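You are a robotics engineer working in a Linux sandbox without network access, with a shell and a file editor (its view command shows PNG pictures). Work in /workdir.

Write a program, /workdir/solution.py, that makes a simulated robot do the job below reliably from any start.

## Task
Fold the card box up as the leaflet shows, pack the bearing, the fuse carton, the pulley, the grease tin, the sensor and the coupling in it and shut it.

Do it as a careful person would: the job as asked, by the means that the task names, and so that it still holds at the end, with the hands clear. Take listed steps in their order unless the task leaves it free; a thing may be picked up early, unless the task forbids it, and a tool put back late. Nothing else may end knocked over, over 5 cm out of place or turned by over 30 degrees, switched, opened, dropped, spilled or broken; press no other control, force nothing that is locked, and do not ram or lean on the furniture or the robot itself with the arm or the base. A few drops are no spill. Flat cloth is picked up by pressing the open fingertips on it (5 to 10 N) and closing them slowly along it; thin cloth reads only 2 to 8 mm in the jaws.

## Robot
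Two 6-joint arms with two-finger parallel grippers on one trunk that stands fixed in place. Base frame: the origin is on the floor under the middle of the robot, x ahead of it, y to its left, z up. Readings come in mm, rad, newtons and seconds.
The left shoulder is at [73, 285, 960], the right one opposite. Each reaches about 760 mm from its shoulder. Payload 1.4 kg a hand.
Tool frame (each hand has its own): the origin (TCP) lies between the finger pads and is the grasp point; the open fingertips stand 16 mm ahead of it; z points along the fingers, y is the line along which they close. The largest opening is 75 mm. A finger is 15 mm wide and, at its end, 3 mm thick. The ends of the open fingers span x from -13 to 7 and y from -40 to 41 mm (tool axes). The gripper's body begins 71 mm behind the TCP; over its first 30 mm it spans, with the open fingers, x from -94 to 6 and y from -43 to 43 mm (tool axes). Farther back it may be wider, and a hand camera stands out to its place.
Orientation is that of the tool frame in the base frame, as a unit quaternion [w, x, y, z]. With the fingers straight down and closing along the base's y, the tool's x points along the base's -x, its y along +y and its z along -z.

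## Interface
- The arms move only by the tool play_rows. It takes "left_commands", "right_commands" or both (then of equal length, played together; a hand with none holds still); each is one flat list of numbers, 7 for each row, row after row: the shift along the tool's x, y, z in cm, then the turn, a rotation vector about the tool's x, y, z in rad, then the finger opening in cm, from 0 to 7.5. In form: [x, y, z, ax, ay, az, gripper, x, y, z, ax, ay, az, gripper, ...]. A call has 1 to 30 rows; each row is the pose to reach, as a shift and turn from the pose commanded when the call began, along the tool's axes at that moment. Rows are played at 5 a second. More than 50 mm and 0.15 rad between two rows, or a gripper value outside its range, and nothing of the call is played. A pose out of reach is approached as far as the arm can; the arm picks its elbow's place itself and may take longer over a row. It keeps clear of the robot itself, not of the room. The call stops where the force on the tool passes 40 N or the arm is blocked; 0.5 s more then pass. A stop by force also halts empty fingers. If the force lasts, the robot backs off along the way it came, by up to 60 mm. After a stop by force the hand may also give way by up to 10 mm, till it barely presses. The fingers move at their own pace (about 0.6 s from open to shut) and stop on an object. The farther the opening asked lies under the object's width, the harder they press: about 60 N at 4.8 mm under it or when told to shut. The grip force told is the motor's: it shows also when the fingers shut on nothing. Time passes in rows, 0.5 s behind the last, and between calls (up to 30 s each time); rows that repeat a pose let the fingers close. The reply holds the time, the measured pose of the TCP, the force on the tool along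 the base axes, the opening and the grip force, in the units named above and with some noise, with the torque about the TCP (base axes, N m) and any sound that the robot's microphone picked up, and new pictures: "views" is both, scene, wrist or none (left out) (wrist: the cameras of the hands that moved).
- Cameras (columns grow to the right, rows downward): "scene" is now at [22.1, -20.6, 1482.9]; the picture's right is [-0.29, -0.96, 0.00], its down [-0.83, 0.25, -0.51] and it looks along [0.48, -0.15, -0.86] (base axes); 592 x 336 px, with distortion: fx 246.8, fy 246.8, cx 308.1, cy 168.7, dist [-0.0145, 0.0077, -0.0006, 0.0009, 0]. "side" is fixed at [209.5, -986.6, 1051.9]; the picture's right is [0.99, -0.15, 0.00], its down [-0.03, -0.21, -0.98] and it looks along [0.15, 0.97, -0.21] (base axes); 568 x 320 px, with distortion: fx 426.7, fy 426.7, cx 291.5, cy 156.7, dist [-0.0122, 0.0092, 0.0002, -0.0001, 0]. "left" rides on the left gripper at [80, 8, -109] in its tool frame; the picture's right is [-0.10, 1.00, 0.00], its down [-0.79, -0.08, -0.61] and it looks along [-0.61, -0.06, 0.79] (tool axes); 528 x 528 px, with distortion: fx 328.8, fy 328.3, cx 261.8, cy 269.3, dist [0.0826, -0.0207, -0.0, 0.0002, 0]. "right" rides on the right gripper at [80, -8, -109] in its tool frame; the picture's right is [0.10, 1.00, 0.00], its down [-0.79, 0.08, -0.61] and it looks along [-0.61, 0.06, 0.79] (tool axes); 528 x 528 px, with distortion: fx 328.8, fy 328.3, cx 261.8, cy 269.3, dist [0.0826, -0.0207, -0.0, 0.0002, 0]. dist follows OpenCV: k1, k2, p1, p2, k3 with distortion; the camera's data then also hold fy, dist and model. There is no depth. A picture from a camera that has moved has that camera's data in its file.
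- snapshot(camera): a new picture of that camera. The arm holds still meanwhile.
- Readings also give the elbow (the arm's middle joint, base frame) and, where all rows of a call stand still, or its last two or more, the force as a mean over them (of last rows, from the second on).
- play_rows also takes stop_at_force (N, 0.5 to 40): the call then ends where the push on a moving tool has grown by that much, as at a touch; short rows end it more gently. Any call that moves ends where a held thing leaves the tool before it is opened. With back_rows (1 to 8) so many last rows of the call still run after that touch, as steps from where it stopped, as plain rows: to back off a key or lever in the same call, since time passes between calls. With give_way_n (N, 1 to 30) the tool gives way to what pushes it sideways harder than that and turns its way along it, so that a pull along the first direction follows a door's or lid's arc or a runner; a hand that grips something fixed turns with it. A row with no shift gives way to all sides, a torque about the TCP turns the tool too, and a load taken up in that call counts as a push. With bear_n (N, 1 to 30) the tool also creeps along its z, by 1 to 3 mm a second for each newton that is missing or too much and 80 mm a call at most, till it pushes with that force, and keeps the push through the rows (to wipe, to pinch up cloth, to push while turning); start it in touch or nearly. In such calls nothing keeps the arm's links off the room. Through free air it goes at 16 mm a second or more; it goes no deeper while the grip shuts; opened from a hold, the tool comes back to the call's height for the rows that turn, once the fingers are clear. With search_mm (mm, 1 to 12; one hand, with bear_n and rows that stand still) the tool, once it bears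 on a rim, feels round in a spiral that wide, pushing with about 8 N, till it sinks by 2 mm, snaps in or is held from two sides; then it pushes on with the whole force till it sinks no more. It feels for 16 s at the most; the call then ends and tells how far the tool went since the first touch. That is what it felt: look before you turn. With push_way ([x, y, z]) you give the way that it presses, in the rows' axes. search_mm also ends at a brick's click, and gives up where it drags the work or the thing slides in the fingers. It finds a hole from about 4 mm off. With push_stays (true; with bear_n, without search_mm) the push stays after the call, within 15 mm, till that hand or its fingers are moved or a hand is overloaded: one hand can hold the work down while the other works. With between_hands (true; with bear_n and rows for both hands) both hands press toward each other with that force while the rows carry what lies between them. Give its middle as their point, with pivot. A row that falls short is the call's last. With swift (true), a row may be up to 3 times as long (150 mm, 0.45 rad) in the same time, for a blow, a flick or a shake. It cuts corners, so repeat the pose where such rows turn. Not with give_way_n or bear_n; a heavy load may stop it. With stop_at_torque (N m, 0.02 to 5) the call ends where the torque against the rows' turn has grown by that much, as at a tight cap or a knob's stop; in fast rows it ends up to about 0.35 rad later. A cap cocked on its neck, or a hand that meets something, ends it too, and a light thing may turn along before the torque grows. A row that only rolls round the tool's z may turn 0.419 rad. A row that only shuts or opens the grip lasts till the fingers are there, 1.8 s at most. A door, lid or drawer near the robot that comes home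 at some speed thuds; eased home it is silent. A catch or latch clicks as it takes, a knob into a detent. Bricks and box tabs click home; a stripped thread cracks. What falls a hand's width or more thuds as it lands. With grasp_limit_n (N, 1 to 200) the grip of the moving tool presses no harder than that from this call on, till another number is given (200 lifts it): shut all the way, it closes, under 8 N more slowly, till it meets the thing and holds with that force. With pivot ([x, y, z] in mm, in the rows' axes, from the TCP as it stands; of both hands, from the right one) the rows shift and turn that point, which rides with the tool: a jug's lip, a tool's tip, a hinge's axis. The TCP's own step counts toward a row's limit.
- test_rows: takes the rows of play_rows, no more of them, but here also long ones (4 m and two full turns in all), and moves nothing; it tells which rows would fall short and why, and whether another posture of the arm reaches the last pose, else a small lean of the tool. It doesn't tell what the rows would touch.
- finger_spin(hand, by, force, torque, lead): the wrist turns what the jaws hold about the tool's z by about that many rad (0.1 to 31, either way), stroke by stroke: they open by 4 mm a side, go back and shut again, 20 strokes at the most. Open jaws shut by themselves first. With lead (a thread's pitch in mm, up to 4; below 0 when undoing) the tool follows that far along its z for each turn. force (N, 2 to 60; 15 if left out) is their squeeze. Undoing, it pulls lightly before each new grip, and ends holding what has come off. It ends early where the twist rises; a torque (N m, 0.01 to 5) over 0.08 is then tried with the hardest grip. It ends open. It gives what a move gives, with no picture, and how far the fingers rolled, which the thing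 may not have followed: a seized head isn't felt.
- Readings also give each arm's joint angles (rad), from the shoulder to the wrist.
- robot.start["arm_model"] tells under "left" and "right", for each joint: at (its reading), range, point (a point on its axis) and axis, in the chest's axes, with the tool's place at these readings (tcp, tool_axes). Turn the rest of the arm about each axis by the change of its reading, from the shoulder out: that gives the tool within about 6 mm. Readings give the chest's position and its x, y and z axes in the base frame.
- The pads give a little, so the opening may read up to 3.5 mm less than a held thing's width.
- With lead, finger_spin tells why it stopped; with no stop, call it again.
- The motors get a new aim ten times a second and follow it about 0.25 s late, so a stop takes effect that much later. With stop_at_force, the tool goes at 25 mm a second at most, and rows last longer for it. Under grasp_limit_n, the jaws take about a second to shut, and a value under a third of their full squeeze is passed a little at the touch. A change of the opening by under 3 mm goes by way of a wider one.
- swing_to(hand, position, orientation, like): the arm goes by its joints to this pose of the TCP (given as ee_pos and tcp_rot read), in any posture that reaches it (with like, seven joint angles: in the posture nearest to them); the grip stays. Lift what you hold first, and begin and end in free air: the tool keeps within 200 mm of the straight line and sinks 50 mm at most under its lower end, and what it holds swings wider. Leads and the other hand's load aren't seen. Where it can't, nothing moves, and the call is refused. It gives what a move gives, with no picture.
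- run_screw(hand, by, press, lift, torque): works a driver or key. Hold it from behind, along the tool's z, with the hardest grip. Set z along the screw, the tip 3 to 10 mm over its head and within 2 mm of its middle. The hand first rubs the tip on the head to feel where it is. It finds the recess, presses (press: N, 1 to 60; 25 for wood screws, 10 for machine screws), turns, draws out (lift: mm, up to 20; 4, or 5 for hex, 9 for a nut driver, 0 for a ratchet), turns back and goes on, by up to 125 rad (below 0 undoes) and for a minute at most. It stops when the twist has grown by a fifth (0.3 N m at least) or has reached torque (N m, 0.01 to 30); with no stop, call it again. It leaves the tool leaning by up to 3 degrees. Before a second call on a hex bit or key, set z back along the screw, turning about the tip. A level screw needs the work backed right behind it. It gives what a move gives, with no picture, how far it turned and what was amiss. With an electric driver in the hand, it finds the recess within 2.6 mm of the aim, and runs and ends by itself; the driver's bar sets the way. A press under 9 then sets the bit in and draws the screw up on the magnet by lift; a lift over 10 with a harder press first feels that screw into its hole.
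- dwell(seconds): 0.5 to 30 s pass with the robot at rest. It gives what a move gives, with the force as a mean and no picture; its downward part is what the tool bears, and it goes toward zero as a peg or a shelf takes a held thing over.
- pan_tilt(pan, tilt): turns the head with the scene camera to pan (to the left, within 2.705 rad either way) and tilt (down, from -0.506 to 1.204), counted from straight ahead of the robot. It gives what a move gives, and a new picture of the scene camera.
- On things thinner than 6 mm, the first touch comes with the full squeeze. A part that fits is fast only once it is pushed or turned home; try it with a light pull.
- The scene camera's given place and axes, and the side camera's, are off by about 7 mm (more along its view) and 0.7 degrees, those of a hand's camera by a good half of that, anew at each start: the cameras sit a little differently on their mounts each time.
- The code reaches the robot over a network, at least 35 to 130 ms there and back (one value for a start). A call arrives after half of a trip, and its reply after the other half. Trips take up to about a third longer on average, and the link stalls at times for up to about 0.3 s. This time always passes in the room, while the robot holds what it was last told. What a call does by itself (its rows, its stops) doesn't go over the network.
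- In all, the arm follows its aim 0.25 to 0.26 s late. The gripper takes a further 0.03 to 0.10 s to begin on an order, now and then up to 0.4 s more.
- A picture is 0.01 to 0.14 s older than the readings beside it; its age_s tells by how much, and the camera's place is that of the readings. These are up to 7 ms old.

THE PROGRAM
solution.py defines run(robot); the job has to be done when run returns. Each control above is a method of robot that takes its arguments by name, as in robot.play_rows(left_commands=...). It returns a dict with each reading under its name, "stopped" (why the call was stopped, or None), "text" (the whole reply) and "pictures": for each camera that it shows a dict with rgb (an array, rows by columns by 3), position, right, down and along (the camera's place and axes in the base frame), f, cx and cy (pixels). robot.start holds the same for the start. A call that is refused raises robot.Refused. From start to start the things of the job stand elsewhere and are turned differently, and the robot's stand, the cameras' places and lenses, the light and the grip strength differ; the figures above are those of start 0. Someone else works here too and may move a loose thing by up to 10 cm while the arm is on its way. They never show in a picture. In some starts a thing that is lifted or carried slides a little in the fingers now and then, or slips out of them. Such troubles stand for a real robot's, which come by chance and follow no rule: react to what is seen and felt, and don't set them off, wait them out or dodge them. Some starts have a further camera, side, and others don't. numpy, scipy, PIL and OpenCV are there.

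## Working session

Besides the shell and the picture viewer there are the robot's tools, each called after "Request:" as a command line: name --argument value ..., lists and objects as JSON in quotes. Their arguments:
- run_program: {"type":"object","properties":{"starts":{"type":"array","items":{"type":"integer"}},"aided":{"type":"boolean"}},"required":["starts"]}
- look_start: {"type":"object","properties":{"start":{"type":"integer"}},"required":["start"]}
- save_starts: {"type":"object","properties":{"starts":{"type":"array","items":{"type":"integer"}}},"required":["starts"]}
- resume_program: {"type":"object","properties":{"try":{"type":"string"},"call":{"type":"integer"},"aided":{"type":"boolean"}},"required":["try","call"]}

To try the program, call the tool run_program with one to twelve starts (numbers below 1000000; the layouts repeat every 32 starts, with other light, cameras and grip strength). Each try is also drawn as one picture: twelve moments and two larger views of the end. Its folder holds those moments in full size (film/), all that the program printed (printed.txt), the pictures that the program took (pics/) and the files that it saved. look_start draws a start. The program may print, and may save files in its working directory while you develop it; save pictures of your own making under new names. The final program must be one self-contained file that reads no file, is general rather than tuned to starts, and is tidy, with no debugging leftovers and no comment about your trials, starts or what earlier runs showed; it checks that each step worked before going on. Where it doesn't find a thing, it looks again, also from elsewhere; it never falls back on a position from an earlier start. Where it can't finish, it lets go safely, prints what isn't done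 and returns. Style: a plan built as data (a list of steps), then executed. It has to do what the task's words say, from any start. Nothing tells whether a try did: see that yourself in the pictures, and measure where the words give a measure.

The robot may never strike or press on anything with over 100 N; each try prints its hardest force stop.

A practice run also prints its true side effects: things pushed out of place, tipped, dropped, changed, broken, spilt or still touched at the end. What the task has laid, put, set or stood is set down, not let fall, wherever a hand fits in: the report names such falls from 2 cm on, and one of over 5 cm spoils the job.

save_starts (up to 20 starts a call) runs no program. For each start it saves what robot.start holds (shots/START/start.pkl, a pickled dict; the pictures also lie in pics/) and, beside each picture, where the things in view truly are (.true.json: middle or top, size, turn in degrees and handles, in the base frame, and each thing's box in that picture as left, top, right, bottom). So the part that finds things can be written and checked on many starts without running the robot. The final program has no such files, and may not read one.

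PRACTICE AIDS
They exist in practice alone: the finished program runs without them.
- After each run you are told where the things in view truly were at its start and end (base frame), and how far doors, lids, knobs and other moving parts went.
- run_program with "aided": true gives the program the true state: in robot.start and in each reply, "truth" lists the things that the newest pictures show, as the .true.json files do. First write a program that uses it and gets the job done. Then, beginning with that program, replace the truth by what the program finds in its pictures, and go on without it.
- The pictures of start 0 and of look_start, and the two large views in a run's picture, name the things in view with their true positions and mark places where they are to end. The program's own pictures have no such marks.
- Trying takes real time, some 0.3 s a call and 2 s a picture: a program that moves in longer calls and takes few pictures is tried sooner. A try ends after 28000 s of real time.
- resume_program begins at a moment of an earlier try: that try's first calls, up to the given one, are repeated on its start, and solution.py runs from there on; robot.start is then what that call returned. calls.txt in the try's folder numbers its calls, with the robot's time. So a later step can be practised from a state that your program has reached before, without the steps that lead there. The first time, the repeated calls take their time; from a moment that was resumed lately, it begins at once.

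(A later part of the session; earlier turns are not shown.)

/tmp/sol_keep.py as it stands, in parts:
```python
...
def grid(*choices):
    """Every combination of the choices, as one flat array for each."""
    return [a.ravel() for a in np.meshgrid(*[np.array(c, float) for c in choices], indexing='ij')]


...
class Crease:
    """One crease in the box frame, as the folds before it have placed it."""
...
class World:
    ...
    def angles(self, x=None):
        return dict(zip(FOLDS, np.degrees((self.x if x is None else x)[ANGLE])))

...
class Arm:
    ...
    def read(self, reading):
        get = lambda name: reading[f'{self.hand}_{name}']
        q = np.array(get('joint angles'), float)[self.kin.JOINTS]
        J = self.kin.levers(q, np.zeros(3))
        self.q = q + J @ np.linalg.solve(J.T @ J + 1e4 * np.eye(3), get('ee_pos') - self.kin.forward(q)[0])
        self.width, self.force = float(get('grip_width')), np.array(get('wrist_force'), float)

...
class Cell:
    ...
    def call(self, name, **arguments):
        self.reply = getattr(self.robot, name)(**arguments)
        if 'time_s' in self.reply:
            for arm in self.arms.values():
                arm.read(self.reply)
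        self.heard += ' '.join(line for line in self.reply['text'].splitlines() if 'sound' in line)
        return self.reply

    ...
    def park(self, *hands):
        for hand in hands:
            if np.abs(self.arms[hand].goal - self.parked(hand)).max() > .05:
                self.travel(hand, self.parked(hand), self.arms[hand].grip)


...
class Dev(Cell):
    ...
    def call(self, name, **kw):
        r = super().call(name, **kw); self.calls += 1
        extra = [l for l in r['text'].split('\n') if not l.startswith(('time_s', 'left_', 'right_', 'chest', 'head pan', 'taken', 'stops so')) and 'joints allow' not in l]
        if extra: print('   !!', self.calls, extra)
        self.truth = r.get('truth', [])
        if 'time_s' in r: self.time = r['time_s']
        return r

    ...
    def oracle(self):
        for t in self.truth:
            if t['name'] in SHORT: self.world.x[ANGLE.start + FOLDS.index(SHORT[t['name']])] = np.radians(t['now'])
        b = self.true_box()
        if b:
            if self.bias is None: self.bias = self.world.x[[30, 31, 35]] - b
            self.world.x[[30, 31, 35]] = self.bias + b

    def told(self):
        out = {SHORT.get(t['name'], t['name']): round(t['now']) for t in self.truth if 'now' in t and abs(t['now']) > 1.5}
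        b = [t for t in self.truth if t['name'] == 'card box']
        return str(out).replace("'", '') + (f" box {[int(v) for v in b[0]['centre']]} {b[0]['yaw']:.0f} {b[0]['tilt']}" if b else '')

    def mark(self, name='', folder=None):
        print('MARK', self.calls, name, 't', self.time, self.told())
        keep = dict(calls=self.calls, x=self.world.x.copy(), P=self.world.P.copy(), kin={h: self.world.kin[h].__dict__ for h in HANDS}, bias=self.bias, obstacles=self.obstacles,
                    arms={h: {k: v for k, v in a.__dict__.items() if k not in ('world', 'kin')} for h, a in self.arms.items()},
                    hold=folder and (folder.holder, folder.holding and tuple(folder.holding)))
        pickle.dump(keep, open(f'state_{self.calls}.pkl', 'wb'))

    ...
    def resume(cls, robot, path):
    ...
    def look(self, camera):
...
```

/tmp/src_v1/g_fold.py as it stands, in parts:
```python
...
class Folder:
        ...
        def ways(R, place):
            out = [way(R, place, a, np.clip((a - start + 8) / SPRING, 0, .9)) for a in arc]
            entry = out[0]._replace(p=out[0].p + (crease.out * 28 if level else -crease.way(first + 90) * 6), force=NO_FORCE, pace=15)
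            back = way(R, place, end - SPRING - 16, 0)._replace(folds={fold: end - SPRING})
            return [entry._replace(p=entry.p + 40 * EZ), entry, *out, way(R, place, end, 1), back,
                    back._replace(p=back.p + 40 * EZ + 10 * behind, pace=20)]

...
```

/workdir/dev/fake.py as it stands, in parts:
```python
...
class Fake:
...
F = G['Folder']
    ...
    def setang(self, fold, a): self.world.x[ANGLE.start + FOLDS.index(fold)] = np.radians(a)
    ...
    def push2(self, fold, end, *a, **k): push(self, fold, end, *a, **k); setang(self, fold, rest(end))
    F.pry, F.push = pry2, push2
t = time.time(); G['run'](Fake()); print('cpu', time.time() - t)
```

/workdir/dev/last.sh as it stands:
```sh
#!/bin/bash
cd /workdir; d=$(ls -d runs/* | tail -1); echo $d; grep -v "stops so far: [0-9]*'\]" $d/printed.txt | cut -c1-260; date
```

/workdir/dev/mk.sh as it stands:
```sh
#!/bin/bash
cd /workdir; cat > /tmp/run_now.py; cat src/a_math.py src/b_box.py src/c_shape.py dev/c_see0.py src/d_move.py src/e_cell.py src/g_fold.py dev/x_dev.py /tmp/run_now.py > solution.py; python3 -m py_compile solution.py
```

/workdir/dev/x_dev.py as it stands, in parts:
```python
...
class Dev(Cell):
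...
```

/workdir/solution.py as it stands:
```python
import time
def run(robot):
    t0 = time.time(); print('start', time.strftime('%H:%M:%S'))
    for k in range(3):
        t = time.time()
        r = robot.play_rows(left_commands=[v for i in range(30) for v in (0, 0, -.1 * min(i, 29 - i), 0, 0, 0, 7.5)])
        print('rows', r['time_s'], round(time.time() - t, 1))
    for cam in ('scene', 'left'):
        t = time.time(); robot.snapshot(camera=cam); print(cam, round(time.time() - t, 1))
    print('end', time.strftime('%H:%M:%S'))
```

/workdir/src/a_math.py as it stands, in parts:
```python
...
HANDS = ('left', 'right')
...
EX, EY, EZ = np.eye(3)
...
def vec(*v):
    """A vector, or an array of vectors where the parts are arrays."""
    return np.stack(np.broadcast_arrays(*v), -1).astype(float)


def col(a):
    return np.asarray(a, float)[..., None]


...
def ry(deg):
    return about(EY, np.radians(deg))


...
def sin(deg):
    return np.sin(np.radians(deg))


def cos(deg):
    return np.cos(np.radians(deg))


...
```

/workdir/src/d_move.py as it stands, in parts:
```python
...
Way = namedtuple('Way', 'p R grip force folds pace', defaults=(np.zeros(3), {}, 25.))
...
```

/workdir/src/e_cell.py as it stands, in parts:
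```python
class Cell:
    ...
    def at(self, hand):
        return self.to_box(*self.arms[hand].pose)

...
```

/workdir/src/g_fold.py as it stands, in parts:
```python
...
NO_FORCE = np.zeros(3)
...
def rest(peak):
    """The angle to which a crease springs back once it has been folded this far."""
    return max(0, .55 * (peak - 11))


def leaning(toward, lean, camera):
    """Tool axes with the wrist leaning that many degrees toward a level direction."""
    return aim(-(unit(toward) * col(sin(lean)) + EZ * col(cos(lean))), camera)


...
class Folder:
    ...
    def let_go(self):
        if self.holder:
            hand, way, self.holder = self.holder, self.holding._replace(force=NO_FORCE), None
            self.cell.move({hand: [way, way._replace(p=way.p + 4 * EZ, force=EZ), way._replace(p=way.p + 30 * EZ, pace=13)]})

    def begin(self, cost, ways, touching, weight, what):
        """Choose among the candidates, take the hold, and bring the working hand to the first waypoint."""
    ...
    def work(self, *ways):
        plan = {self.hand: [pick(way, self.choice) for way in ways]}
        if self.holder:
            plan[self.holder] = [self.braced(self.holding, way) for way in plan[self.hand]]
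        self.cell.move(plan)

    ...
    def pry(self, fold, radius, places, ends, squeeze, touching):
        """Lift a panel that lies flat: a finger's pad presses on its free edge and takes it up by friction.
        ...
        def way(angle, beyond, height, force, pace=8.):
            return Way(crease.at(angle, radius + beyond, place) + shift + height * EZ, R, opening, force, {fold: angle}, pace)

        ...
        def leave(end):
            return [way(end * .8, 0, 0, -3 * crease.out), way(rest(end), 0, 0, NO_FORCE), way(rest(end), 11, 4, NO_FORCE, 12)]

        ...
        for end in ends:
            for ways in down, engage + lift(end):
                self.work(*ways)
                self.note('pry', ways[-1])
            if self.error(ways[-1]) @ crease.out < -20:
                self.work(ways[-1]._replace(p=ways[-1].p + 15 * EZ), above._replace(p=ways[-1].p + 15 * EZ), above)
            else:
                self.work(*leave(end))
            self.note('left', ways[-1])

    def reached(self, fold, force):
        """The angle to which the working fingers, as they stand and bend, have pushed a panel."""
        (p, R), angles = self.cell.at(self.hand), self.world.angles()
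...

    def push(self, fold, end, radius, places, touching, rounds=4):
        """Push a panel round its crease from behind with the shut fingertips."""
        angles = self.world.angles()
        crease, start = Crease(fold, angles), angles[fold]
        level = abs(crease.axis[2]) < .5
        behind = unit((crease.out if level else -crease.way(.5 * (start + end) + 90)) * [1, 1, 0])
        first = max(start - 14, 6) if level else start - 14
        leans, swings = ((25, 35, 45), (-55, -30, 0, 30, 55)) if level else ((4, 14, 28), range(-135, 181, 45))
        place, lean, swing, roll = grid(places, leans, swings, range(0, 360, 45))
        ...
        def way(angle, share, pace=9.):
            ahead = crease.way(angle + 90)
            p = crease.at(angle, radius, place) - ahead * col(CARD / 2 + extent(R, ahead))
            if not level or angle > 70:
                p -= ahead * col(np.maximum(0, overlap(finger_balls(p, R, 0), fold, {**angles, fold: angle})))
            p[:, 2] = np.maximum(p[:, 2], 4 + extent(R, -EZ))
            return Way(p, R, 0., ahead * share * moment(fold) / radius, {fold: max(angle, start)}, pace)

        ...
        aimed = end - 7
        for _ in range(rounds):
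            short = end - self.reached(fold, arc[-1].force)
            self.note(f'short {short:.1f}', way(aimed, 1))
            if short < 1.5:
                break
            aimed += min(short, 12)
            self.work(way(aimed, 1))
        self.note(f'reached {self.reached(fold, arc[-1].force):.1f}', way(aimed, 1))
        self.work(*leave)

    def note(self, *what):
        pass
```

Request:
run_program --starts '[30,3,0,18]'

```text
start 30: the program ran to its end; ended at 20 s after 5 calls; force stops 0; side effects: none; picture: runs/028_start30/film.png
truly, at the start (base frame, mm): card box middle [422.0, 59.0, 741.0], turned -92.0 degrees; bearing middle [550.0, -186.0, 752.0], turned 177.0 degrees; card box inside top [424.0, 59.0, 743.0], turned -92.0 degrees; fuse carton middle [461.0, -174.0, 753.0], turned 168.0 degrees; pulley middle [539.0, -265.0, 754.0], turned 172.0 degrees; grease tin middle [450.0, -253.0, 753.0], turned -176.0 degrees; sensor middle [524.0, -344.0, 753.0], turned 175.0 degrees; coupling middle [439.0, -332.0, 755.0], turned 172.0 degrees; card box inner wall middle [265.0, 65.0, 741.0], turned to 0.0 degrees (shut 90.0, open 0.0); card box wall top middle [293.0, 64.0, 741.0], turned to -0.0 degrees (shut 90.0, open 0.0); card box front wall middle [321.0, 63.0, 741.0], turned to -0.0 degrees (shut 90.0, open 0.0); card box right front ear middle [316.0, -53.0, 741.0], turned to -0.0 degrees (shut 90.0, open 0.0); card box right side middle [418.0, -57.0, 741.0], turned to 0.0 degrees (shut 90.0, open 0.0); card box left front ear middle [323.0, 179.0, 741.0], turned to -0.0 degrees (shut 90.0, open 0.0); spares tray middle [495.0, -259.0, 746.0], turned 172.0 degrees; card box left side middle [426.0,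 176.0, 741.0], turned to 0.0 degrees (shut 90.0, open 0.0)
truly, at the end (base frame, mm): card box middle [422.0, 59.0, 741.0], turned -92.0 degrees; bearing middle [550.0, -186.0, 752.0], turned 177.0 degrees; card box inside top [424.0, 59.0, 743.0], turned -92.0 degrees; fuse carton middle [461.0, -174.0, 753.0], turned 168.0 degrees; pulley middle [539.0, -265.0, 754.0], turned 172.0 degrees; grease tin middle [450.0, -253.0, 753.0], turned -176.0 degrees; sensor middle [524.0, -344.0, 753.0], turned 175.0 degrees; coupling middle [439.0, -332.0, 755.0], turned 172.0 degrees; card box inner wall middle [265.0, 65.0, 741.0], turned to 0.0 degrees (shut 90.0, open 0.0); card box wall top middle [293.0, 64.0, 741.0], turned to -0.0 degrees (shut 90.0, open 0.0); card box front wall middle [321.0, 63.0, 741.0], turned to -0.0 degrees (shut 90.0, open 0.0); card box right front ear middle [316.0, -53.0, 741.0], turned to -0.0 degrees (shut 90.0, open 0.0); card box right side middle [418.0, -57.0, 741.0], turned to 0.0 degrees (shut 90.0, open 0.0); card box left front ear middle [323.0, 179.0, 741.0], turned to -0.0 degrees (shut 90.0, open 0.0); spares tray middle [495.0, -259.0, 746.0], turned 172.0 degrees; card box left side middle [426.0, 176.0, 741.0], turned to 0.0 degrees (shut 90.0, open 0.0)
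truly, parts that move: card box inner wall turns from 90 (shut) to 0 (open) degrees: 0 at the start, 0 to 0 on the way, 0 at the end; card box wall top turns from 90 (shut) to 0 (open) degrees: -0 at the start, -0 to -0 on the way, -0 at the end; card box front wall turns from 90 (shut) to 0 (open) degrees: -0 at the start, -0 to -0 on the way, -0 at the end; card box right front ear turns from 90 (shut) to 0 (open) degrees: -0 at the start, -0 to -0 on the way, -0 at the end; card box right side turns from 90 (shut) to 0 (open) degrees: 0 at the start, 0 to 0 on the way, 0 at the end; card box left front ear turns from 90 (shut) to 0 (open) degrees: -0 at the start, -0 to -0 on the way, -0 at the end; card box left side turns from 90 (shut) to 0 (open) degrees: 0 at the start, 0 to 0 on the way, 0 at the end
start 12:16:26
rows 6.6 5.2
rows 13.2 6.0
rows 19.8 5.6
scene 1.3
left 0.8
end 12:16:44

start 3: the program ran to its end; ended at 20 s after 5 calls; force stops 0; side effects: none; picture: runs/028_start3/film.png
truly, at the start (base frame, mm): card box middle [377.0, 257.0, 741.0], turned -95.0 degrees; bearing middle [588.0, -80.0, 752.0], turned -178.0 degrees; card box inside top [379.0, 257.0, 743.0], turned -95.0 degrees; fuse carton middle [498.0, -75.0, 753.0], turned 173.0 degrees; pulley middle [584.0, -160.0, 754.0], turned 177.0 degrees; grease tin middle [494.0, -154.0, 753.0], turned -171.0 degrees; sensor middle [575.0, -240.0, 753.0], turned 180.0 degrees; coupling middle [489.0, -234.0, 755.0], turned 177.0 degrees; card box right side middle [368.0, 141.0, 741.0], turned to 0.0 degrees (shut 90.0, open 0.0); card box right front ear middle [266.0, 149.0, 741.0], turned to -0.0 degrees (shut 90.0, open 0.0); card box right back ear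 middle [468.0, 133.0, 741.0], turned to 0.0 degrees (shut 90.0, open 0.0); card box front wall middle [276.0, 265.0, 741.0], turned to -0.0 degrees (shut 90.0, open 0.0); spares tray middle [539.0, -157.0, 746.0], turned 177.0 degrees; card box wall top middle [248.0, 267.0, 741.0], turned to -0.0 degrees (shut 90.0, open 0.0); card box inner wall middle [221.0, 269.0, 741.0], turned to -0.0 degrees (shut 90.0, open 0.0); card box back wall middle [478.0, 249.0, 741.0], turned to -0.0 degrees (shut 90.0, open 0.0)
truly, at the end (base frame, mm): card box middle [377.0, 257.0, 741.0], turned -95.0 degrees; bearing middle [588.0, -80.0, 752.0], turned -178.0 degrees; card box inside top [379.0, 257.0, 743.0], turned -95.0 degrees; fuse carton middle [498.0, -75.0, 753.0], turned 173.0 degrees; pulley middle [584.0, -160.0, 754.0], turned 177.0 degrees; grease tin middle [494.0, -154.0, 753.0], turned -171.0 degrees; sensor middle [575.0, -240.0, 753.0], turned 180.0 degrees; coupling middle [489.0, -234.0, 755.0], turned 177.0 degrees; card box right side middle [368.0, 141.0, 741.0], turned to 0.0 degrees (shut 90.0, open 0.0); card box right front ear middle [266.0, 149.0, 741.0], turned to -0.0 degrees (shut 90.0, open 0.0); card box right back ear middle [468.0, 133.0, 741.0], turned to 0.0 degrees (shut 90.0, open 0.0); card box front wall middle [276.0, 265.0, 741.0], turned to -0.0 degrees (shut 90.0, open 0.0); spares tray middle [539.0, -157.0, 746.0], turned 177.0 degrees; card box wall top middle [248.0, 267.0, 741.0], turned to -0.0 degrees (shut 90.0, open 0.0); card box inner wall middle [221.0, 269.0, 741.0], turned to -0.0 degrees (shut 90.0, open 0.0); card box back wall middle [478.0, 249.0, 741.0], turned to -0.0 degrees (shut 90.0, open 0.0)
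truly, parts that move: card box right side turns from 90 (shut) to 0 (open) degrees: 0 at the start, 0 to 0 on the way, 0 at the end; card box right front ear turns from 90 (shut) to 0 (open) degrees: -0 at the start, -0 to -0 on the way, -0 at the end; card box right back ear turns from 90 (shut) to 0 (open) degrees: 0 at the start, 0 to 0 on the way, 0 at the end; card box front wall turns from 90 (shut) to 0 (open) degrees: -0 at the start, -0 to -0 on the way, -0 at the end; card box wall top turns from 90 (shut) to 0 (open) degrees: -0 at the start, -0 to -0 on the way, -0 at the end; card box inner wall turns from 90 (shut) to 0 (open) degrees: -0 at the start, -0 to -0 on the way, -0 at the end; card box back wall turns from 90 (shut) to 0 (open) degrees: -0 at the start, -0 to -0 on the way, -0 at the end
start 12:16:26
rows 6.6 5.0
rows 13.2 5.6
rows 19.7 4.9
scene 1.2
left 0.8
end 12:16:44

start 0: the program ran to its end; ended at 20 s after 5 calls; force stops 0; side effects: none; picture: runs/028_start0/film.png
truly, at the start (base frame, mm): card box middle [368.0, 74.0, 741.0], turned -23.0 degrees; bearing middle [481.0, -221.0, 752.0], turned -176.0 degrees; card box inside top [369.0, 76.0, 743.0], turned -23.0 degrees; fuse carton middle [391.0, -220.0, 753.0], turned 175.0 degrees; pulley middle [480.0, -301.0, 754.0], turned 179.0 degrees; grease tin middle [390.0, -300.0, 753.0], turned -169.0 degrees; sensor middle [475.0, -381.0, 753.0], turned -178.0 degrees; coupling middle [389.0, -380.0, 755.0], turned 179.0 degrees; card box front wall middle [329.0, -19.0, 741.0], turned to -0.0 degrees (shut 90.0, open 0.0); card box wall top middle [319.0, -45.0, 741.0], turned to -0.0 degrees (shut 90.0, open 0.0); card box left front ear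 middle [222.0, 25.0, 741.0], turned to -0.0 degrees (shut 90.0, open 0.0); card box inner wall middle [308.0, -70.0, 741.0], turned to -0.0 degrees (shut 90.0, open 0.0); card box left side middle [261.0, 119.0, 741.0], turned to 0.0 degrees (shut 90.0, open 0.0); card box right front ear middle [436.0, -65.0, 741.0], turned to -0.0 degrees (shut 90.0, open 0.0); card box right side middle [476.0, 30.0, 741.0], turned to 0.0 degrees (shut 90.0, open 0.0); card box back wall middle [407.0, 168.0, 741.0], turned to -0.0 degrees (shut 90.0, open 0.0)
truly, at the end (base frame, mm): card box middle [368.0, 74.0, 741.0], turned -23.0 degrees; bearing middle [481.0, -221.0, 752.0], turned -176.0 degrees; card box inside top [369.0, 76.0, 743.0], turned -23.0 degrees; fuse carton middle [391.0, -220.0, 753.0], turned 175.0 degrees; pulley middle [480.0, -301.0, 754.0], turned 179.0 degrees; grease tin middle [390.0, -300.0, 753.0], turned -169.0 degrees; sensor middle [475.0, -381.0, 753.0], turned -178.0 degrees; coupling middle [389.0, -380.0, 755.0], turned 179.0 degrees; card box front wall middle [329.0, -19.0, 741.0], turned to -0.0 degrees (shut 90.0, open 0.0); card box wall top middle [319.0, -45.0, 741.0], turned to -0.0 degrees (shut 90.0, open 0.0); card box left front ear middle [222.0, 25.0, 741.0], turned to -0.0 degrees (shut 90.0, open 0.0); card box inner wall middle [308.0, -70.0, 741.0], turned to -0.0 degrees (shut 90.0, open 0.0); card box left side middle [261.0, 119.0, 741.0], turned to 0.0 degrees (shut 90.0, open 0.0); card box right front ear middle [436.0, -65.0, 741.0], turned to -0.0 degrees (shut 90.0, open 0.0); card box right side middle [476.0, 30.0, 741.0], turned to 0.0 degrees (shut 90.0, open 0.0); card box back wall middle [407.0, 168.0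, 741.0], turned to -0.0 degrees (shut 90.0, open 0.0)
truly, parts that move: card box front wall turns from 90 (shut) to 0 (open) degrees: -0 at the start, -0 to -0 on the way, -0 at the end; card box wall top turns from 90 (shut) to 0 (open) degrees: -0 at the start, -0 to -0 on the way, -0 at the end; card box left front ear turns from 90 (shut) to 0 (open) degrees: -0 at the start, -0 to -0 on the way, -0 at the end; card box inner wall turns from 90 (shut) to 0 (open) degrees: -0 at the start, -0 to -0 on the way, -0 at the end; card box left side turns from 90 (shut) to 0 (open) degrees: 0 at the start, 0 to 0 on the way, 0 at the end; card box right front ear turns from 90 (shut) to 0 (open) degrees: -0 at the start, -0 to -0 on the way, -0 at the end; card box right side turns from 90 (shut) to 0 (open) degrees: 0 at the start, 0 to 0 on the way, 0 at the end; card box back wall turns from 90 (shut) to 0 (open) degrees: -0 at the start, -0 to -0 on the way, -0 at the end
start 12:16:29
rows 6.6 5.0
rows 13.1 5.6
rows 19.7 6.1
scene 1.3
left 0.8
end 12:16:48

start 18: the program ran to its end; ended at 20 s after 5 calls; force stops 0; side effects: none; picture: runs/028_start18/film.png
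truly, at the start (base frame, mm): card box middle [415.0, 20.0, 741.0], turned 25.0 degrees; bearing middle [347.0, -285.0, 752.0], turned -119.0 degrees; card box inside top [414.0, 21.0, 743.0], turned 25.0 degrees; fuse carton middle [298.0, -360.0, 753.0], turned -128.0 degrees; pulley middle [414.0, -330.0, 754.0], turned -124.0 degrees; grease tin middle [364.0, -405.0, 753.0], turned -112.0 degrees; sensor middle [479.0, -377.0, 753.0], turned -121.0 degrees; coupling middle [431.0, -449.0, 755.0], turned -124.0 degrees; card box left side middle [309.0, -29.0, 741.0], turned to 0.0 degrees (shut 90.0, open 0.0); card box left back ear middle [267.0, 62.0, 741.0], turned to 0.0 degrees (shut 90.0, open 0.0); spares tray middle [389.0, -367.0, 746.0], turned -124.0 degrees; card box left front ear middle [353.0, -122.0, 741.0], turned to -0.0 degrees (shut 90.0, open 0.0); card box back wall middle [372.0, 112.0, 741.0], turned to -0.0 degrees (shut 90.0, open 0.0); card box left lid wing middle [234.0, 156.0, 741.0], turned to 0.0 degrees (shut 90.0, open 0.0); card box front wall middle [458.0, -72.0, 741.0], turned to -0.0 degrees (shut 90.0, open 0.0); card box lid middle [331.0, 199.0, 741.0], turned to 0.0 degrees (shut 90.0, open 0.0)
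truly, at the end (base frame, mm): card box middle [415.0, 20.0, 741.0], turned 25.0 degrees; bearing middle [347.0, -285.0, 752.0], turned -119.0 degrees; card box inside top [414.0, 21.0, 743.0], turned 25.0 degrees; fuse carton middle [298.0, -360.0, 753.0], turned -128.0 degrees; pulley middle [414.0, -330.0, 754.0], turned -124.0 degrees; grease tin middle [364.0, -405.0, 753.0], turned -112.0 degrees; sensor middle [479.0, -377.0, 753.0], turned -121.0 degrees; coupling middle [431.0, -449.0, 755.0], turned -124.0 degrees; card box left side middle [309.0, -29.0, 741.0], turned to 0.0 degrees (shut 90.0, open 0.0); card box left back ear middle [267.0, 62.0, 741.0], turned to 0.0 degrees (shut 90.0, open 0.0); spares tray middle [389.0, -367.0, 746.0], turned -124.0 degrees; card box left front ear middle [353.0, -122.0, 741.0], turned to -0.0 degrees (shut 90.0, open 0.0); card box back wall middle [372.0, 112.0, 741.0], turned to -0.0 degrees (shut 90.0, open 0.0); card box left lid wing middle [234.0, 156.0, 741.0], turned to 0.0 degrees (shut 90.0, open 0.0); card box front wall middle [458.0, -72.0, 741.0], turned to -0.0 degrees (shut 90.0, open 0.0); card box lid middle [331.0, 199.0, 741.0], turned to 0.0 degrees (shut 90.0, open 0.0)
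truly, parts that move: card box left side turns from 90 (shut) to 0 (open) degrees: 0 at the start, 0 to 0 on the way, 0 at the end; card box left back ear turns from 90 (shut) to 0 (open) degrees: 0 at the start, 0 to 0 on the way, 0 at the end; card box left front ear turns from 90 (shut) to 0 (open) degrees: -0 at the start, -0 to -0 on the way, -0 at the end; card box back wall turns from 90 (shut) to 0 (open) degrees: -0 at the start, -0 to -0 on the way, -0 at the end; card box left lid wing turns from 90 (shut) to 0 (open) degrees: 0 at the start, 0 to 0 on the way, 0 at the end; card box front wall turns from 90 (shut) to 0 (open) degrees: -0 at the start, -0 to -0 on the way, -0 at the end; card box lid turns from 90 (shut) to 0 (open) degrees: 0 at the start, 0 to 0 on the way, 0 at the end
start 12:16:27
rows 6.6 4.8
rows 13.3 5.7
rows 19.9 5.7
scene 1.7
left 1.1
end 12:16:46
```

```bash
cd /workdir; for d in $(ls -d runs/* | tail -4); do echo $d; cat $d/printed.txt; done
```

```text
runs/028_start0
start 12:16:29
rows 6.6 5.0
rows 13.1 5.6
rows 19.7 6.1
scene 1.3
left 0.8
end 12:16:48
runs/028_start18
start 12:16:27
rows 6.6 4.8
rows 13.3 5.7
rows 19.9 5.7
scene 1.7
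left 1.1
end 12:16:46
runs/028_start3
start 12:16:26
rows 6.6 5.0
rows 13.2 5.6
rows 19.7 4.9
scene 1.2
left 0.8
end 12:16:44
runs/028_start30
start 12:16:26
rows 6.6 5.2
rows 13.2 6.0
rows 19.8 5.6
scene 1.3
left 0.8
end 12:16:44
```

```bash
cd /workdir && python3 - <<'EOF'
s = open('src/g_fold.py').read()
s = s.replace("return [way(end * .8, 0, 0, -3 * crease.out), way(rest(end), 0, 0, NO_FORCE), way(rest(end), 11, 4, NO_FORCE, 12)]",
              "return [way(end * .8, 0, 0, -3 * crease.out), way(rest(end), 0, 0, NO_FORCE), way(rest(end), 11, 4, NO_FORCE, 12)]")
s = s.replace("""            self.note('left', ways[-1])

    def reached""", """            self.note('left', ways[-1])
        self.work(way(rest(end), 11, 40, NO_FORCE, 15))

    def reached""")
s = s.replace("def push(self, fold, end, radius, places, touching, rounds=4):", "def push(self, fold, end, radius, places, touching, rounds=3, wait=0):")
s = s.replace("""        self.note(f'reached {self""", """        if wait:
            self.cell.call('dwell', seconds=wait)
        self.note(f'reached {self""")
open('src/g_fold.py', 'w').write(s)
EOF
cat > /tmp/r.py <<'EOF'
def run(robot):
    c, f = Dev.resume(robot, '/workdir/runs/027_start30/state_55.pkl')
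    c.call('dwell', seconds=.5); c.oracle()
    name = 'side_r'
    for k in range(3):
        f.pry(name, 49, (0, -30, 30), (22, 44), 11, [name, 'base']); c.oracle()
        if c.world.angles()[name] > 10: break
    else: return
    f.push(name, 95, 36, (0, -30, 30), [name], wait=25); print(c.told()); c.call('dwell', seconds=10); print(c.told()); c.oracle()
    f.push(name, 143, 38, (0, -30, 30), [name]); c.oracle(); c.mark(name, f)
    for name, place in (('ear_fr', 120), ('ear_br', 120), ('ear_fl', -120), ('ear_bl', -120)):
        f.push(name, 146, 42, (place, place * 1.05), [name]); c.oracle(); c.mark(name, f)
    f.let_go(); c.park(*HANDS); c.look('scene'); c.mark('ears', f)
EOF
dev/mk.sh < /tmp/r.py && timeout 250 python3 -u dev/fake.py 30 | grep -v '^ [0-9]'
```

```text
> lift the side_r: right cost 0.00 p [128   0   2] z [-10   0 -99] x [   0 -100    0] hold [-18   0   5] [ 21  35 -91] [ 27 -92 -29] 8.2s
> fold the side_r: right cost 0.19 p [128   0   5] z [-57   0 -82] x [   0 -100    0] hold [-18   0   5] [ 21  35 -91] [ 27 -92 -29] 2.9s
{}
{}
> fold the side_r: right cost 0.19 p [126   0  18] z [-57   0 -82] x [   0 -100    0] hold [-18   0   5] [ 21  35 -91] [ 27 -92 -29] 3.2s
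MARK 78 side_r t 45.2 {}
> fold the ear_fr: right cost 0.34 p [ 156 -102   11] z [ -7  23 -97] x [96 28  0] hold [-54  22   4] [ 31   5 -95] [-51 -83 -21] 21.3s
MARK 85 ear_fr t 61.4 {}
> fold the ear_br: right cost 0.79 p [117 112  23] z [-12  21 -97] x [-30 -94 -17] hold [-54  22   4] [ 31   5 -95] [-51 -83 -21] 4.5s
MARK 89 ear_br t 71.7 {}
> fold the ear_fl: left cost 0.38 p [-132 -102   24] z [ 22   9 -97] x [-90  40 -17] hold [54  0  4] [-16  14 -98] [  5 -99 -15] 13.3s
MARK 97 ear_fl t 91.7 {}
> fold the ear_bl: left cost 0.99 p [-119  108   26] z [  9  22 -97] x [ 40 -90 -17] hold [54  0  4] [-16  14 -98] [  5 -99 -15] 5.5s
MARK 101 ear_bl t 101.5 {}
MARK 105 ears t 110.5 {}
cpu 61.26114559173584
```

Request:
resume_program --try "027_start30" --call 55 --aided true

```text
start 30: the program ran to its end; ended at 360 s after 61 calls; force stops 0; side effects: none; picture: runs/029_start30/film.png
truly, at the start (base frame, mm): card box middle [422.0, 59.0, 741.0], turned -92.0 degrees; bearing middle [550.0, -186.0, 752.0], turned 177.0 degrees; card box inside top [424.0, 59.0, 743.0], turned -92.0 degrees; fuse carton middle [461.0, -174.0, 753.0], turned 168.0 degrees; pulley middle [539.0, -265.0, 754.0], turned 172.0 degrees; grease tin middle [450.0, -253.0, 753.0], turned -176.0 degrees; sensor middle [524.0, -344.0, 753.0], turned 175.0 degrees; coupling middle [439.0, -332.0, 755.0], turned 172.0 degrees; card box inner wall middle [265.0, 65.0, 741.0], turned to 0.0 degrees (shut 90.0, open 0.0); card box wall top middle [293.0, 64.0, 741.0], turned to -0.0 degrees (shut 90.0, open 0.0); card box front wall middle [321.0, 63.0, 741.0], turned to -0.0 degrees (shut 90.0, open 0.0); card box right front ear middle [316.0, -53.0, 741.0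], turned to -0.0 degrees (shut 90.0, open 0.0); card box right side middle [418.0, -57.0, 741.0], turned to 0.0 degrees (shut 90.0, open 0.0); card box left front ear middle [323.0, 179.0, 741.0], turned to -0.0 degrees (shut 90.0, open 0.0); spares tray middle [495.0, -259.0, 746.0], turned 172.0 degrees; card box left side middle [426.0, 176.0, 741.0], turned to 0.0 degrees (shut 90.0, open 0.0)
truly, at the end (base frame, mm): card box middle [422.0, 59.0, 741.0], turned -92.0 degrees; bearing middle [550.0, -186.0, 752.0], turned 177.0 degrees; card box inside top [424.0, 59.0, 743.0], turned -92.0 degrees; fuse carton middle [461.0, -174.0, 753.0], turned 168.0 degrees; pulley middle [539.0, -265.0, 754.0], turned 172.0 degrees; grease tin middle [450.0, -253.0, 753.0], turned -176.0 degrees; sensor middle [524.0, -344.0, 753.0], turned 175.0 degrees; coupling middle [439.0, -332.0, 755.0], turned 172.0 degrees; spares tray middle [495.0, -259.0, 746.0], turned 172.0 degrees; card box left front ear middle [345.0, 133.0, 773.0], turned to 78.4 degrees (shut 90.0, open 0.0); card box left side middle [425.0, 158.0, 765.0], turned to 72.7 degrees (shut 90.0, open 0.0); card box leaflet middle [645.0, 556.0, 873.0], turned -70.0 degrees
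truly, parts that move: card box inner wall turns from 90 (shut) to 0 (open) degrees: 0 at the start, 0 to 0 on the way, -0 at the end; card box wall top turns from 90 (shut) to 0 (open) degrees: -0 at the start, -0 to -0 on the way, -0 at the end; card box front wall turns from 90 (shut) to 0 (open) degrees: -0 at the start, -0 to 0.1 on the way, 0 at the end; card box right front ear turns from 90 (shut) to 0 (open) degrees: -0 at the start, -13 to 145.2 on the way, 76.6 at the end; card box right side turns from 90 (shut) to 0 (open) degrees: 0 at the start, 0 to 141 on the way, 75.2 at the end; card box left front ear turns from 90 (shut) to 0 (open) degrees: -0 at the start, -27.9 to 149.9 on the way, 78.4 at the end; card box left side turns from 90 (shut) to 0 (open) degrees: 0 at the start, 0 to 146.5 on the way, 72.7 at the end; card box left back ear turns from 90 (shut) to 0 (open) degrees: 0 at the start, -27.9 to 152.5 on the way, 80 at the end
 0] hold [-36  44   4] [ 31   5 -95] [-51 -83 -21] 5.2s
 98 short 12.4 right at [74.6 55.  44.5] err [ 4.3  7.9 -0.6] felt [ 0.1 -1.7 -0.8] w 0.0 {ear_br: 143, side_r: 81, side_l: 81, ear_bl: -11, ear_fr: 77, ear_fl: -11} box [422, 59, 741] -92 0
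 99 short 1.3 right at [78.6 51.7 44.3] err [ 3.7 10.5  0.7] felt [ 0.3 -1.3 -0.9] w 0.0 {ear_br: 153, side_r: 80, side_l: 81, ear_bl: -11, ear_fr: 77, ear_fl: -11} box [422, 59, 741] -92 0
 99 reached 144.7 right at [78.6 51.7 44.3] err [ 3.7 10.5  0.7] felt [ 0.3 -1.3 -0.9] w 0.0 {ear_br: 153, side_r: 80, side_l: 81, ear_bl: -11, ear_fr: 77, ear_fl: -11} box [422, 59, 741] -92 0
MARK 100 ear_br t 300.9 {side_l: 81, ear_br: 78, ear_bl: -11, side_r: 75, ear_fl: -11, ear_fr: 77} box [422, 59, 741] -92 0
> fold the ear_fl: left cost 0.38 p [-133 -102   24] z [ 22   9 -97] x [-90  40 -17] hold [54  0  4] [-16  14 -98] [  5 -99 -15] 14.1s
 106 short 6.3 left at [-69.  -51.7  33.6] err [-6.1 -5.4 -1.1] felt [-0.2  0.9  0.5] w 0.0 {ear_fl: 147, side_r: 75, side_l: 81, ear_fr: 77, ear_br: 78, ear_bl: -11} box [422, 59, 741] -92 0
 107 short -2.7 left at [-71.7 -45.9  32.8] err [-5.6 -3.2 -1.4] felt [-0.1  1.  -0.8] w 0.0 {ear_fl: 150, side_r: 75, side_l: 75, ear_fr: 77, ear_br: 78, ear_bl: -11} box [422, 59, 741] -92 0
 107 reached 148.7 left at [-71.7 -45.9  32.8] err [-5.6 -3.2 -1.4] felt [-0.1  1.  -0.8] w 0.0 {ear_fl: 150, side_r: 75, side_l: 75, ear_fr: 77, ear_br: 78, ear_bl: -11} box [422, 59, 741] -92 0
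MARK 108 ear_fl t 335.4 {side_r: 75, ear_fl: 78, ear_fr: 77, ear_br: 78, side_l: 75, ear_bl: -11} box [422, 59, 741] -92 0
> fold the ear_bl: left cost 0.85 p [-123  108   23] z [ 10  22 -97] x [ 39 -90 -17] hold [54  0  4] [-16  14 -98] [  5 -99 -15] 5.6s
 110 short 2.5 left at [-70.1  46.2  35. ] err [-3.5 -0.2 -2.7] felt [-0.3 -0.9  0.8] w 0.0 {ear_bl: 150, side_r: 75, side_l: 82, ear_fr: 77, ear_br: 78, ear_fl: 78} box [422, 59, 741] -92 0
 111 short -1.0 left at [-72.   44.   34.1] err [-4.1 -0.8 -3.2] felt [-0.2 -0.6  0.4] w 0.0 {ear_bl: 152, side_r: 75, side_l: 80, ear_fr: 77, ear_br: 78, ear_fl: 78} box [422, 59, 741] -92 0
 111 reached 147.0 left at [-72.   44.   34.1] err [-4.1 -0.8 -3.2] felt [-0.2 -0.6  0.4] w 0.0 {ear_bl: 152, side_r: 75, side_l: 80, ear_fr: 77, ear_br: 78, ear_fl: 78} box [422, 59, 741] -92 0
MARK 112 ear_bl t 350.8 {side_r: 75, ear_bl: 80, ear_fr: 77, ear_br: 78, side_l: 73, ear_fl: 78} box [422, 59, 741] -92 0
MARK 116 ears t 359.7 {ear_fl: 78, side_l: 73} box [422, 59, 741] -92 0
```

```bash
cd /workdir && dev/last.sh
```

```text
runs/029_start30
> lift the side_r: right cost 0.00 p [128   0   2] z [-10   0 -99] x [   0 -100    0] hold [-18   0   5] [ 21  35 -91] [ 27 -92 -29] 6.8s
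 62 pry right at [128.2  -2.6  -0.3] err [ 0.6 -2.6 -2.5] felt [ 0.3 -0.  -2.7] w 41.8 {side_l: 82, ear_fl: -11, ear_bl: -11} box [422, 59, 741] -92 0
 63 pry right at [115.7  -0.1  16.5] err [-0.3 -0.1 -4.1] felt [-10.5  -0.2   2.7] w 43.0 {side_r: 15, side_l: 82, ear_fl: -11, ear_bl: -11} box [422, 59, 741] -92 0
 64 left right at [130.6   0.1   6.8] err [ 14.6   0.1 -13.8] felt [ 0.6 -0.2  1.3] w 41.8 {side_l: 82, ear_fl: -11, ear_bl: -11} box [422, 59, 741] -92 0
 65 pry right at [126.9  -1.6  -0.2] err [-0.7 -1.6 -2.4] felt [ 0.3 -0.  -3.2] w 41.8 {side_l: 82, ear_fl: -11, ear_bl: -11} box [422, 59, 741] -92 0
 66 pry right at [49.6  6.5 55.9] err [-56.3   6.5  19.6] felt [1.1 0.1 2.2] w 41.8 {side_l: 82, ear_fl: -11, ear_bl: -11} box [422, 59, 741] -92 0
 67 left right at [133.   -2.   28.6] err [27.2 -2.  -7.6] felt [ 0.1  0.2 -0. ] w 41.8 {side_l: 82, ear_fl: -11, ear_bl: -11} box [422, 59, 741] -92 0
> lift the side_r: right cost 0.00 p [128   0   2] z [-10   0 -99] x [   0 -100    0] hold [-18   0   5] [ 21  35 -91] [ 27 -92 -29] 3.5s
 70 pry right at [127.2  -1.2  -0.1] err [-0.4 -1.2 -2.2] felt [ 0.1  0.  -3.9] w 41.8 {side_l: 81, ear_fl: -11, ear_bl: -11} box [422, 59, 741] -92 0
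 71 pry right at [116.    0.2  15.5] err [-0.   0.2 -5.1] felt [-10.2  -0.4   3.5] w 43.0 {side_r: 15, side_l: 81, ear_fl: -11, ear_bl: -11} box [422, 59, 741] -92 0
 72 left right at [130.5  -3.4   7. ] err [ 14.5  -3.4 -13.6] felt [0.8 0.1 2.2] w 41.8 {side_l: 81, ear_fl: -11, ear_bl: -11} box [422, 59, 741] -92 0
 73 pry right at [128.1  -2.3  -0.2] err [ 0.5 -2.3 -2.4] felt [ 0.2 -0.  -3.3] w 41.8 {side_l: 81, ear_fl: -11, ear_bl: -11} box [422, 59, 741] -92 0
 74 pry right at [102.5  -0.   39.4] err [-3.3 -0.   3.2] felt [-6.8  0.   2.6] w 42.5 {side_r: 51, side_l: 81, ear_fl: -11, ear_bl: -11} box [422, 59, 741] -92 0
 75 left right at [131.   -5.3  18.9] err [ 25.1  -5.3 -17.3] felt [-0.1  0.4  1.1] w 41.8 {side_r: 21, side_l: 81, ear_fl: -11, ear_bl: -11} box [422, 59, 741] -92 0
> fold the side_r: right cost 0.19 p [128   0   5] z [-57   0 -82] x [   0 -100    0] hold [-18   0   5] [ 21  35 -91] [ 27 -92 -29] 2.9s
 78 short 17.9 right at [100.   -0.2  33. ] err [ 3.8 -0.2 -4.4] felt [-5.1 -0.4  0.5] w 0.0 {side_r: 83, side_l: 81, ear_fl: -11, ear_bl: -11} box [422, 59, 741] -92 0
 79 short 2.3 right at [90.6 -0.1 33.1] err [ 2.4 -0.1 -4.4] felt [-4.5 -0.3  0.2] w 0.0 {side_r: 98, side_l: 81, ear_fl: -11, ear_bl: -11} box [422, 59, 741] -92 0
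 80 short -0.6 right at [88.9  0.4 33.4] err [ 2.2  0.4 -3.9] felt [-4.6 -0.2 -0.3] w 0.0 {side_r: 101, side_l: 81, ear_fl: -11, ear_bl: -11} box [422, 59, 741] -92 0
 81 reached 98.7 right at [87.2  0.7 32.7] err [ 0.5  0.7 -4.6] felt [-3.9 -0.3  0.4] w 0.0 {side_r: 104, side_l: 81, ear_fl: -11, ear_bl: -11} box [422, 59, 741] -92 0
{side_r: 61, side_l: 81, ear_fl: -11, ear_bl: -11} box [422, 59, 741] -92 0
{side_r: 61, side_l: 81, ear_fl: -11, ear_bl: -11} box [422, 59, 741] -92 0
> fold the side_r: right cost 0.19 p [121   0  26] z [-57   0 -82] x [   0 -100    0] hold [-18   0   5] [ 21  35 -91] [ 27 -92 -29] 3.2s
 85 short 10.5 right at [66.7 -1.1 27.6] err [ 1.3 -1.1 -1.5] felt [-3.  -0.1 -2.7] w 0.0 {side_r: 134, side_l: 81, ear_fl: -11, ear_bl: -11} box [422, 59, 741] -92 0
 86 short 7.1 right at [65.3 -1.3 25.8] err [ 4.7 -1.3  2.1] felt [-4.4  0.2 -5.1] w 0.0 {side_r: 137, side_l: 81, ear_br: -4, ear_fr: -4, ear_fl: -11, ear_bl: -11} box [422, 59, 741] -92 0
 87 short 4.0 right at [64.3 -1.5 24.1] err [ 6.1 -1.5  4.1] felt [-5.1  0.5 -6.5] w 0.0 {side_r: 139, side_l: 81, ear_br: -9, ear_fr: -9, ear_fl: -11, ear_bl: -11} box [422, 59, 741] -92 0
 88 reached 141.1 right at [63.1 -1.1 23.3] err [ 6.  -1.1  5.6] felt [-5.5  0.9 -7.2] w 0.0 {side_r: 141, side_l: 81, ear_br: -13, ear_fr: -13, ear_fl: -11, ear_bl: -11} box [422, 59, 741] -92 0
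MARK 89 side_r t 248.6 {side_r: 76, side_l: 81, ear_fl: -11, ear_bl: -11} box [422, 59, 741] -92 0
> fold the ear_fr: right cost 0.34 p [ 139 -105   19] z [-21  11 -97] x [ 93  31 -17] hold [-36  44   4] [ 31   5 -95] [-51 -83 -21] 21.1s
 94 short 1.8 right at [ 74.5 -50.3  34.8] err [ 8.3 -4.3 -2.2] felt [0.  1.  0.1] w 0.0 {ear_fr: 145, side_r: 73, side_l: 81, ear_bl: -11, ear_fl: -11} box [422, 59, 741] -92 0
 95 short 0.6 right at [ 74.6 -49.3  34.2] err [ 7.6 -4.3 -2.5] felt [-0.   1.1 -0.4] w 0.0 {ear_fr: 145, side_r: 71, side_l: 81, ear_bl: -11, ear_fl: -11} box [422, 59, 741] -92 0
 95 reached 145.4 right at [ 74.6 -49.3  34.2] err [ 7.6 -4.3 -2.5] felt [-0.   1.1 -0.4] w 0.0 {ear_fr: 145, side_r: 71, side_l: 81, ear_bl: -11, ear_fl: -11} box [422, 59, 741] -92 0
MARK 96 ear_fr t 285.6 {ear_fr: 77, side_l: 81, ear_bl: -11, side_r: 71, ear_fl: -11} box [422, 59, 741] -92 0
> fold the ear_br: right cost 1.15 p [122 111  28] z [-12  21 -97] x [-88 -48   0] hold [-36  44   4] [ 31   5 -95] [-51 -83 -21] 5.2s
 98 short 12.4 right at [74.6 55.  44.5] err [ 4.3  7.9 -0.6] felt [ 0.1 -1.7 -0.8] w 0.0 {ear_br: 143, side_r: 81, side_l: 81, ear_bl: -11, ear_fr: 77, ear_fl: -11} box [422, 59, 741] -92 0
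 99 short 1.3 right at [78.6 51.7 44.3] err [ 3.7 10.5  0.7] felt [ 0.3 -1.3 -0.9] w 0.0 {ear_br: 153, side_r: 80, side_l: 81, ear_bl: -11, ear_fr: 77, ear_fl: -11} box [422, 59, 741] -92 0
 99 reached 144.7 right at [78.6 51.7 44.3] err [ 3.7 10.5  0.7] felt [ 0.3 -1.3 -0.9] w 0.0 {ear_br: 153, side_r: 80, side_l: 81, ear_bl: -11, ear_fr: 77, ear_fl: -11} box [422, 59, 741] -92 0
MARK 100 ear_br t 300.9 {side_l: 81, ear_br: 78, ear_bl: -11, side_r: 75, ear_fl: -11, ear_fr: 77} box [422, 59, 741] -92 0
> fold the ear_fl: left cost 0.38 p [-133 -102   24] z [ 22   9 -97] x [-90  40 -17] hold [54  0  4] [-16  14 -98] [  5 -99 -15] 14.1s
 106 short 6.3 left at [-69.  -51.7  33.6] err [-6.1 -5.4 -1.1] felt [-0.2  0.9  0.5] w 0.0 {ear_fl: 147, side_r: 75, side_l: 81, ear_fr: 77, ear_br: 78, ear_bl: -11} box [422, 59, 741] -92 0
 107 short -2.7 left at [-71.7 -45.9  32.8] err [-5.6 -3.2 -1.4] felt [-0.1  1.  -0.8] w 0.0 {ear_fl: 150, side_r: 75, side_l: 75, ear_fr: 77, ear_br: 78, ear_bl: -11} box [422, 59, 741] -92 0
 107 reached 148.7 left at [-71.7 -45.9  32.8] err [-5.6 -3.2 -1.4] felt [-0.1  1.  -0.8] w 0.0 {ear_fl: 150, side_r: 75, side_l: 75, ear_fr: 77, ear_br: 78, ear_bl: -11} box [422, 59, 741] -92 0
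MARK 108 ear_fl t 335.4 {side_r: 75, ear_fl: 78, ear_fr: 77, ear_br: 78, side_l: 75, ear_bl: -11} box [422, 59, 741] -92 0
> fold the ear_bl: left cost 0.85 p [-123  108   23] z [ 10  22 -97] x [ 39 -90 -17] hold [54  0  4] [-16  14 -98] [  5 -99 -15] 5.6s
 110 short 2.5 left at [-70.1  46.2  35. ] err [-3.5 -0.2 -2.7] felt [-0.3 -0.9  0.8] w 0.0 {ear_bl: 150, side_r: 75, side_l: 82, ear_fr: 77, ear_br: 78, ear_fl: 78} box [422, 59, 741] -92 0
 111 short -1.0 left at [-72.   44.   34.1] err [-4.1 -0.8 -3.2] felt [-0.2 -0.6  0.4] w 0.0 {ear_bl: 152, side_r: 75, side_l: 80, ear_fr: 77, ear_br: 78, ear_fl: 78} box [422, 59, 741] -92 0
 111 reached 147.0 left at [-72.   44.   34.1] err [-4.1 -0.8 -3.2] felt [-0.2 -0.6  0.4] w 0.0 {ear_bl: 152, side_r: 75, side_l: 80, ear_fr: 77, ear_br: 78, ear_fl: 78} box [422, 59, 741] -92 0
MARK 112 ear_bl t 350.8 {side_r: 75, ear_bl: 80, ear_fr: 77, ear_br: 78, side_l: 73, ear_fl: 78} box [422, 59, 741] -92 0
MARK 116 ears t 359.7 {ear_fl: 78, side_l: 73} box [422, 59, 741] -92 0
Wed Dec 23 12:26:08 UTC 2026
```

```bash
cd /workdir && python3 - <<'EOF'
s = open('src/g_fold.py').read()
s = s.replace("""    def note(self""", """    def roll(self):
        \"\"\"Raise the front wall and roll the inner wall over it: one finger leads it round, the other backs the wall.\"\"\"
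        angles = self.world.angles()
        crease, start = Crease('front', angles), angles['front']
        place, flip, tilt = grid((0, -18, 18), (1, -1), (0, -12, 12, -24, 24))

        def way(y, z, lean, grip, force, folds, pace=9.):
            R = leaning(-EY, lean, col(flip) * EX) @ ry(tilt)
            p = vec(place, y, z) - grip / 2 * vec(0, cos(lean), sin(lean)) + R[..., 2] * col(-5 * abs(sin(tilt)))
            return Way(p, R, grip, force, dict(zip(('front', 'top', 'inner'), folds)), pace)

        def raising(angle):
            ahead = crease.way(angle + 90)
            _, y, z = crease.at(angle, 84, 0) - 4 * ahead
            return way(y, max(z, 7), 35, 2., 3.2 * np.clip((angle - start + 5) / 15, 0, 1) * ahead, (max(angle, start), 0, 0), 13)

        def rolling(angle, lean, grip, force):
            hinge, radius = ((-76.5, 38), (-69.7, 31))[angle > 90]
            y, z = vec(hinge, 50.7) + radius * vec(sin(angle), cos(angle)) + 2 * vec(-cos(angle), sin(angle))
            return way(y, z, lean, grip, vec(0, *force), (90, min(angle, 90), max(angle - 90, 0)))

        rise = [raising(a) for a in np.linspace(max(start - 10, 3), 90, 7)]
        entry = rise[0]._replace(p=rise[0].p - 32 * EY, force=NO_FORCE)
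        over = [rolling(*row) for row in ((25, 38, 2., (6, -2.5)), (50, 40, 30., (5, -5)), (70, 34, 46., (4, -6)), (90, 26, 45., (3, -7)),
                                          (112, 14, 41., (3, -6)), (135, 3, 34., (4, -5)), (158, 0, 23., (4, -3)), (180, 0, 11., (4, -2)))]
        clamp = over[-1]._replace(grip=6.)
        leave = [over[-1]._replace(grip=22., force=NO_FORCE), over[-1]._replace(p=over[-1].p + 55 * EZ, grip=22., force=NO_FORCE, pace=15)]
        self.begin(abs(tilt) / 40 + abs(place) / 100, [entry._replace(p=entry.p + 40 * EZ), entry, *rise, *over, *leave],
                   ['front', 'top', 'inner', 'ear_fr', 'ear_fl'], 18, 'roll the front wall')
        self.work(entry, *rise)
        self.note('risen', rise[-1])
        for w in over + [clamp, clamp] + leave:
            self.work(w)
            self.note('over', w)

    def note(self""")
open('src/g_fold.py', 'w').write(s)
s = open('dev/fake.py').read()
s = s.replace("    F.pry, F.push = pry2, push2", """    F.pry, F.push = pry2, push2
    roll = F.roll
    def roll2(self): roll(self); [setang(self, n, 90) for n in 'front top inner side_l side_r ear_fl ear_fr'.split()]
    F.roll = roll2""")
open('dev/fake.py', 'w').write(s)
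EOF
cat > /tmp/r.py <<'EOF'
def run(robot):
    c, f = Dev.resume(robot, '/workdir/runs/029_start30/state_116.pkl')
    for k in range(3):
        f.pry('front', 101.2, (0, -15, 15), (12, 28), 7, ['front', 'top', 'inner']); c.oracle()
        if c.world.angles()['front'] > 5: break
    else: return
    c.mark('pried', f)
    f.roll(); c.oracle(); print(c.heard); c.look(f.hand); c.mark('rolled', f)
    f.let_go(); c.park(*HANDS); c.look('scene'); c.mark('front', f)
EOF
dev/mk.sh < /tmp/r.py && timeout 250 python3 -u dev/fake.py 30 | grep -v '^ [0-9]'
```

```text
> lift the front: left cost 0.48 p [ -15 -165    3] z [ 17  10 -98] x [-98   2 -17] hold [54 22  4] [-31  -5 -95] [ 73 -65 -21] 10.9s
MARK 126 pried t 25.1 {}
left {'ik0': 15, 'room0': 15} ok 0 holds False
right {'ik0': 17, 'ik12': 1, 'ik13': 1, 'ik14': 1, 'ik18': 1, 'room0': 9} ok 0 holds FalseTraceback (most recent call last):
  File "/workdir/dev/fake.py", line 30, in <module>
    t = time.time(); G['run'](Fake()); print('cpu', time.time() - t)
                     ~~~~~~~~^^^^^^^^
  File "/workdir/solution.py", line 1162, in run
    f.roll(); c.oracle(); print(c.heard); c.look(f.hand); c.mark('rolled', f)
    ~~~~~~^^
  File "/workdir/dev/fake.py", line 28, in roll2
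    def roll2(self): roll(self); [setang(self, n, 90) for n in 'front top inner side_l side_r ear_fl ear_fr'.split()]
                     ~~~~^^^^^^
  File "/workdir/solution.py", line 1045, in roll
    self.begin(abs(tilt) / 40 + abs(place) / 100, [entry._replace(p=entry.p + 40 * EZ), entry, *rise, *over, *leave],
    ~~~~~~~~~~^^^^^^^^^^^^^^^^^^^^^^^^^^^^^^^^^^^^^^^^^^^^^^^^^^^^^^^^^^^^^^^^^^^^^^^^^^^^^^^^^^^^^^^^^^^^^^^^^^^^^^^
               ['front', 'top', 'inner', 'ear_fr', 'ear_fl'], 18, 'roll the front wall')
               ^^^^^^^^^^^^^^^^^^^^^^^^^^^^^^^^^^^^^^^^^^^^^^^^^^^^^^^^^^^^^^^^^^^^^^^^^
  File "/workdir/solution.py", line 912, in begin
    self.hand, self.choice, hold = self.choose(cost, ways, touching, weight, what)
                                   ~~~~~~~~~~~^^^^^^^^^^^^^^^^^^^^^^^^^^^^^^^^^^^^
  File "/workdir/solution.py", line 1132, in choose
    try: hand, i, h = super().choose(cost, ways, touching, weight, what)
                      ~~~~~~~~~~~~~~^^^^^^^^^^^^^^^^^^^^^^^^^^^^^^^^^^^^
  File "/workdir/solution.py", line 887, in choose
    raise Trouble(f'no way to {what} from here')
<run_path>.Trouble: no way to roll the front wall from here
```

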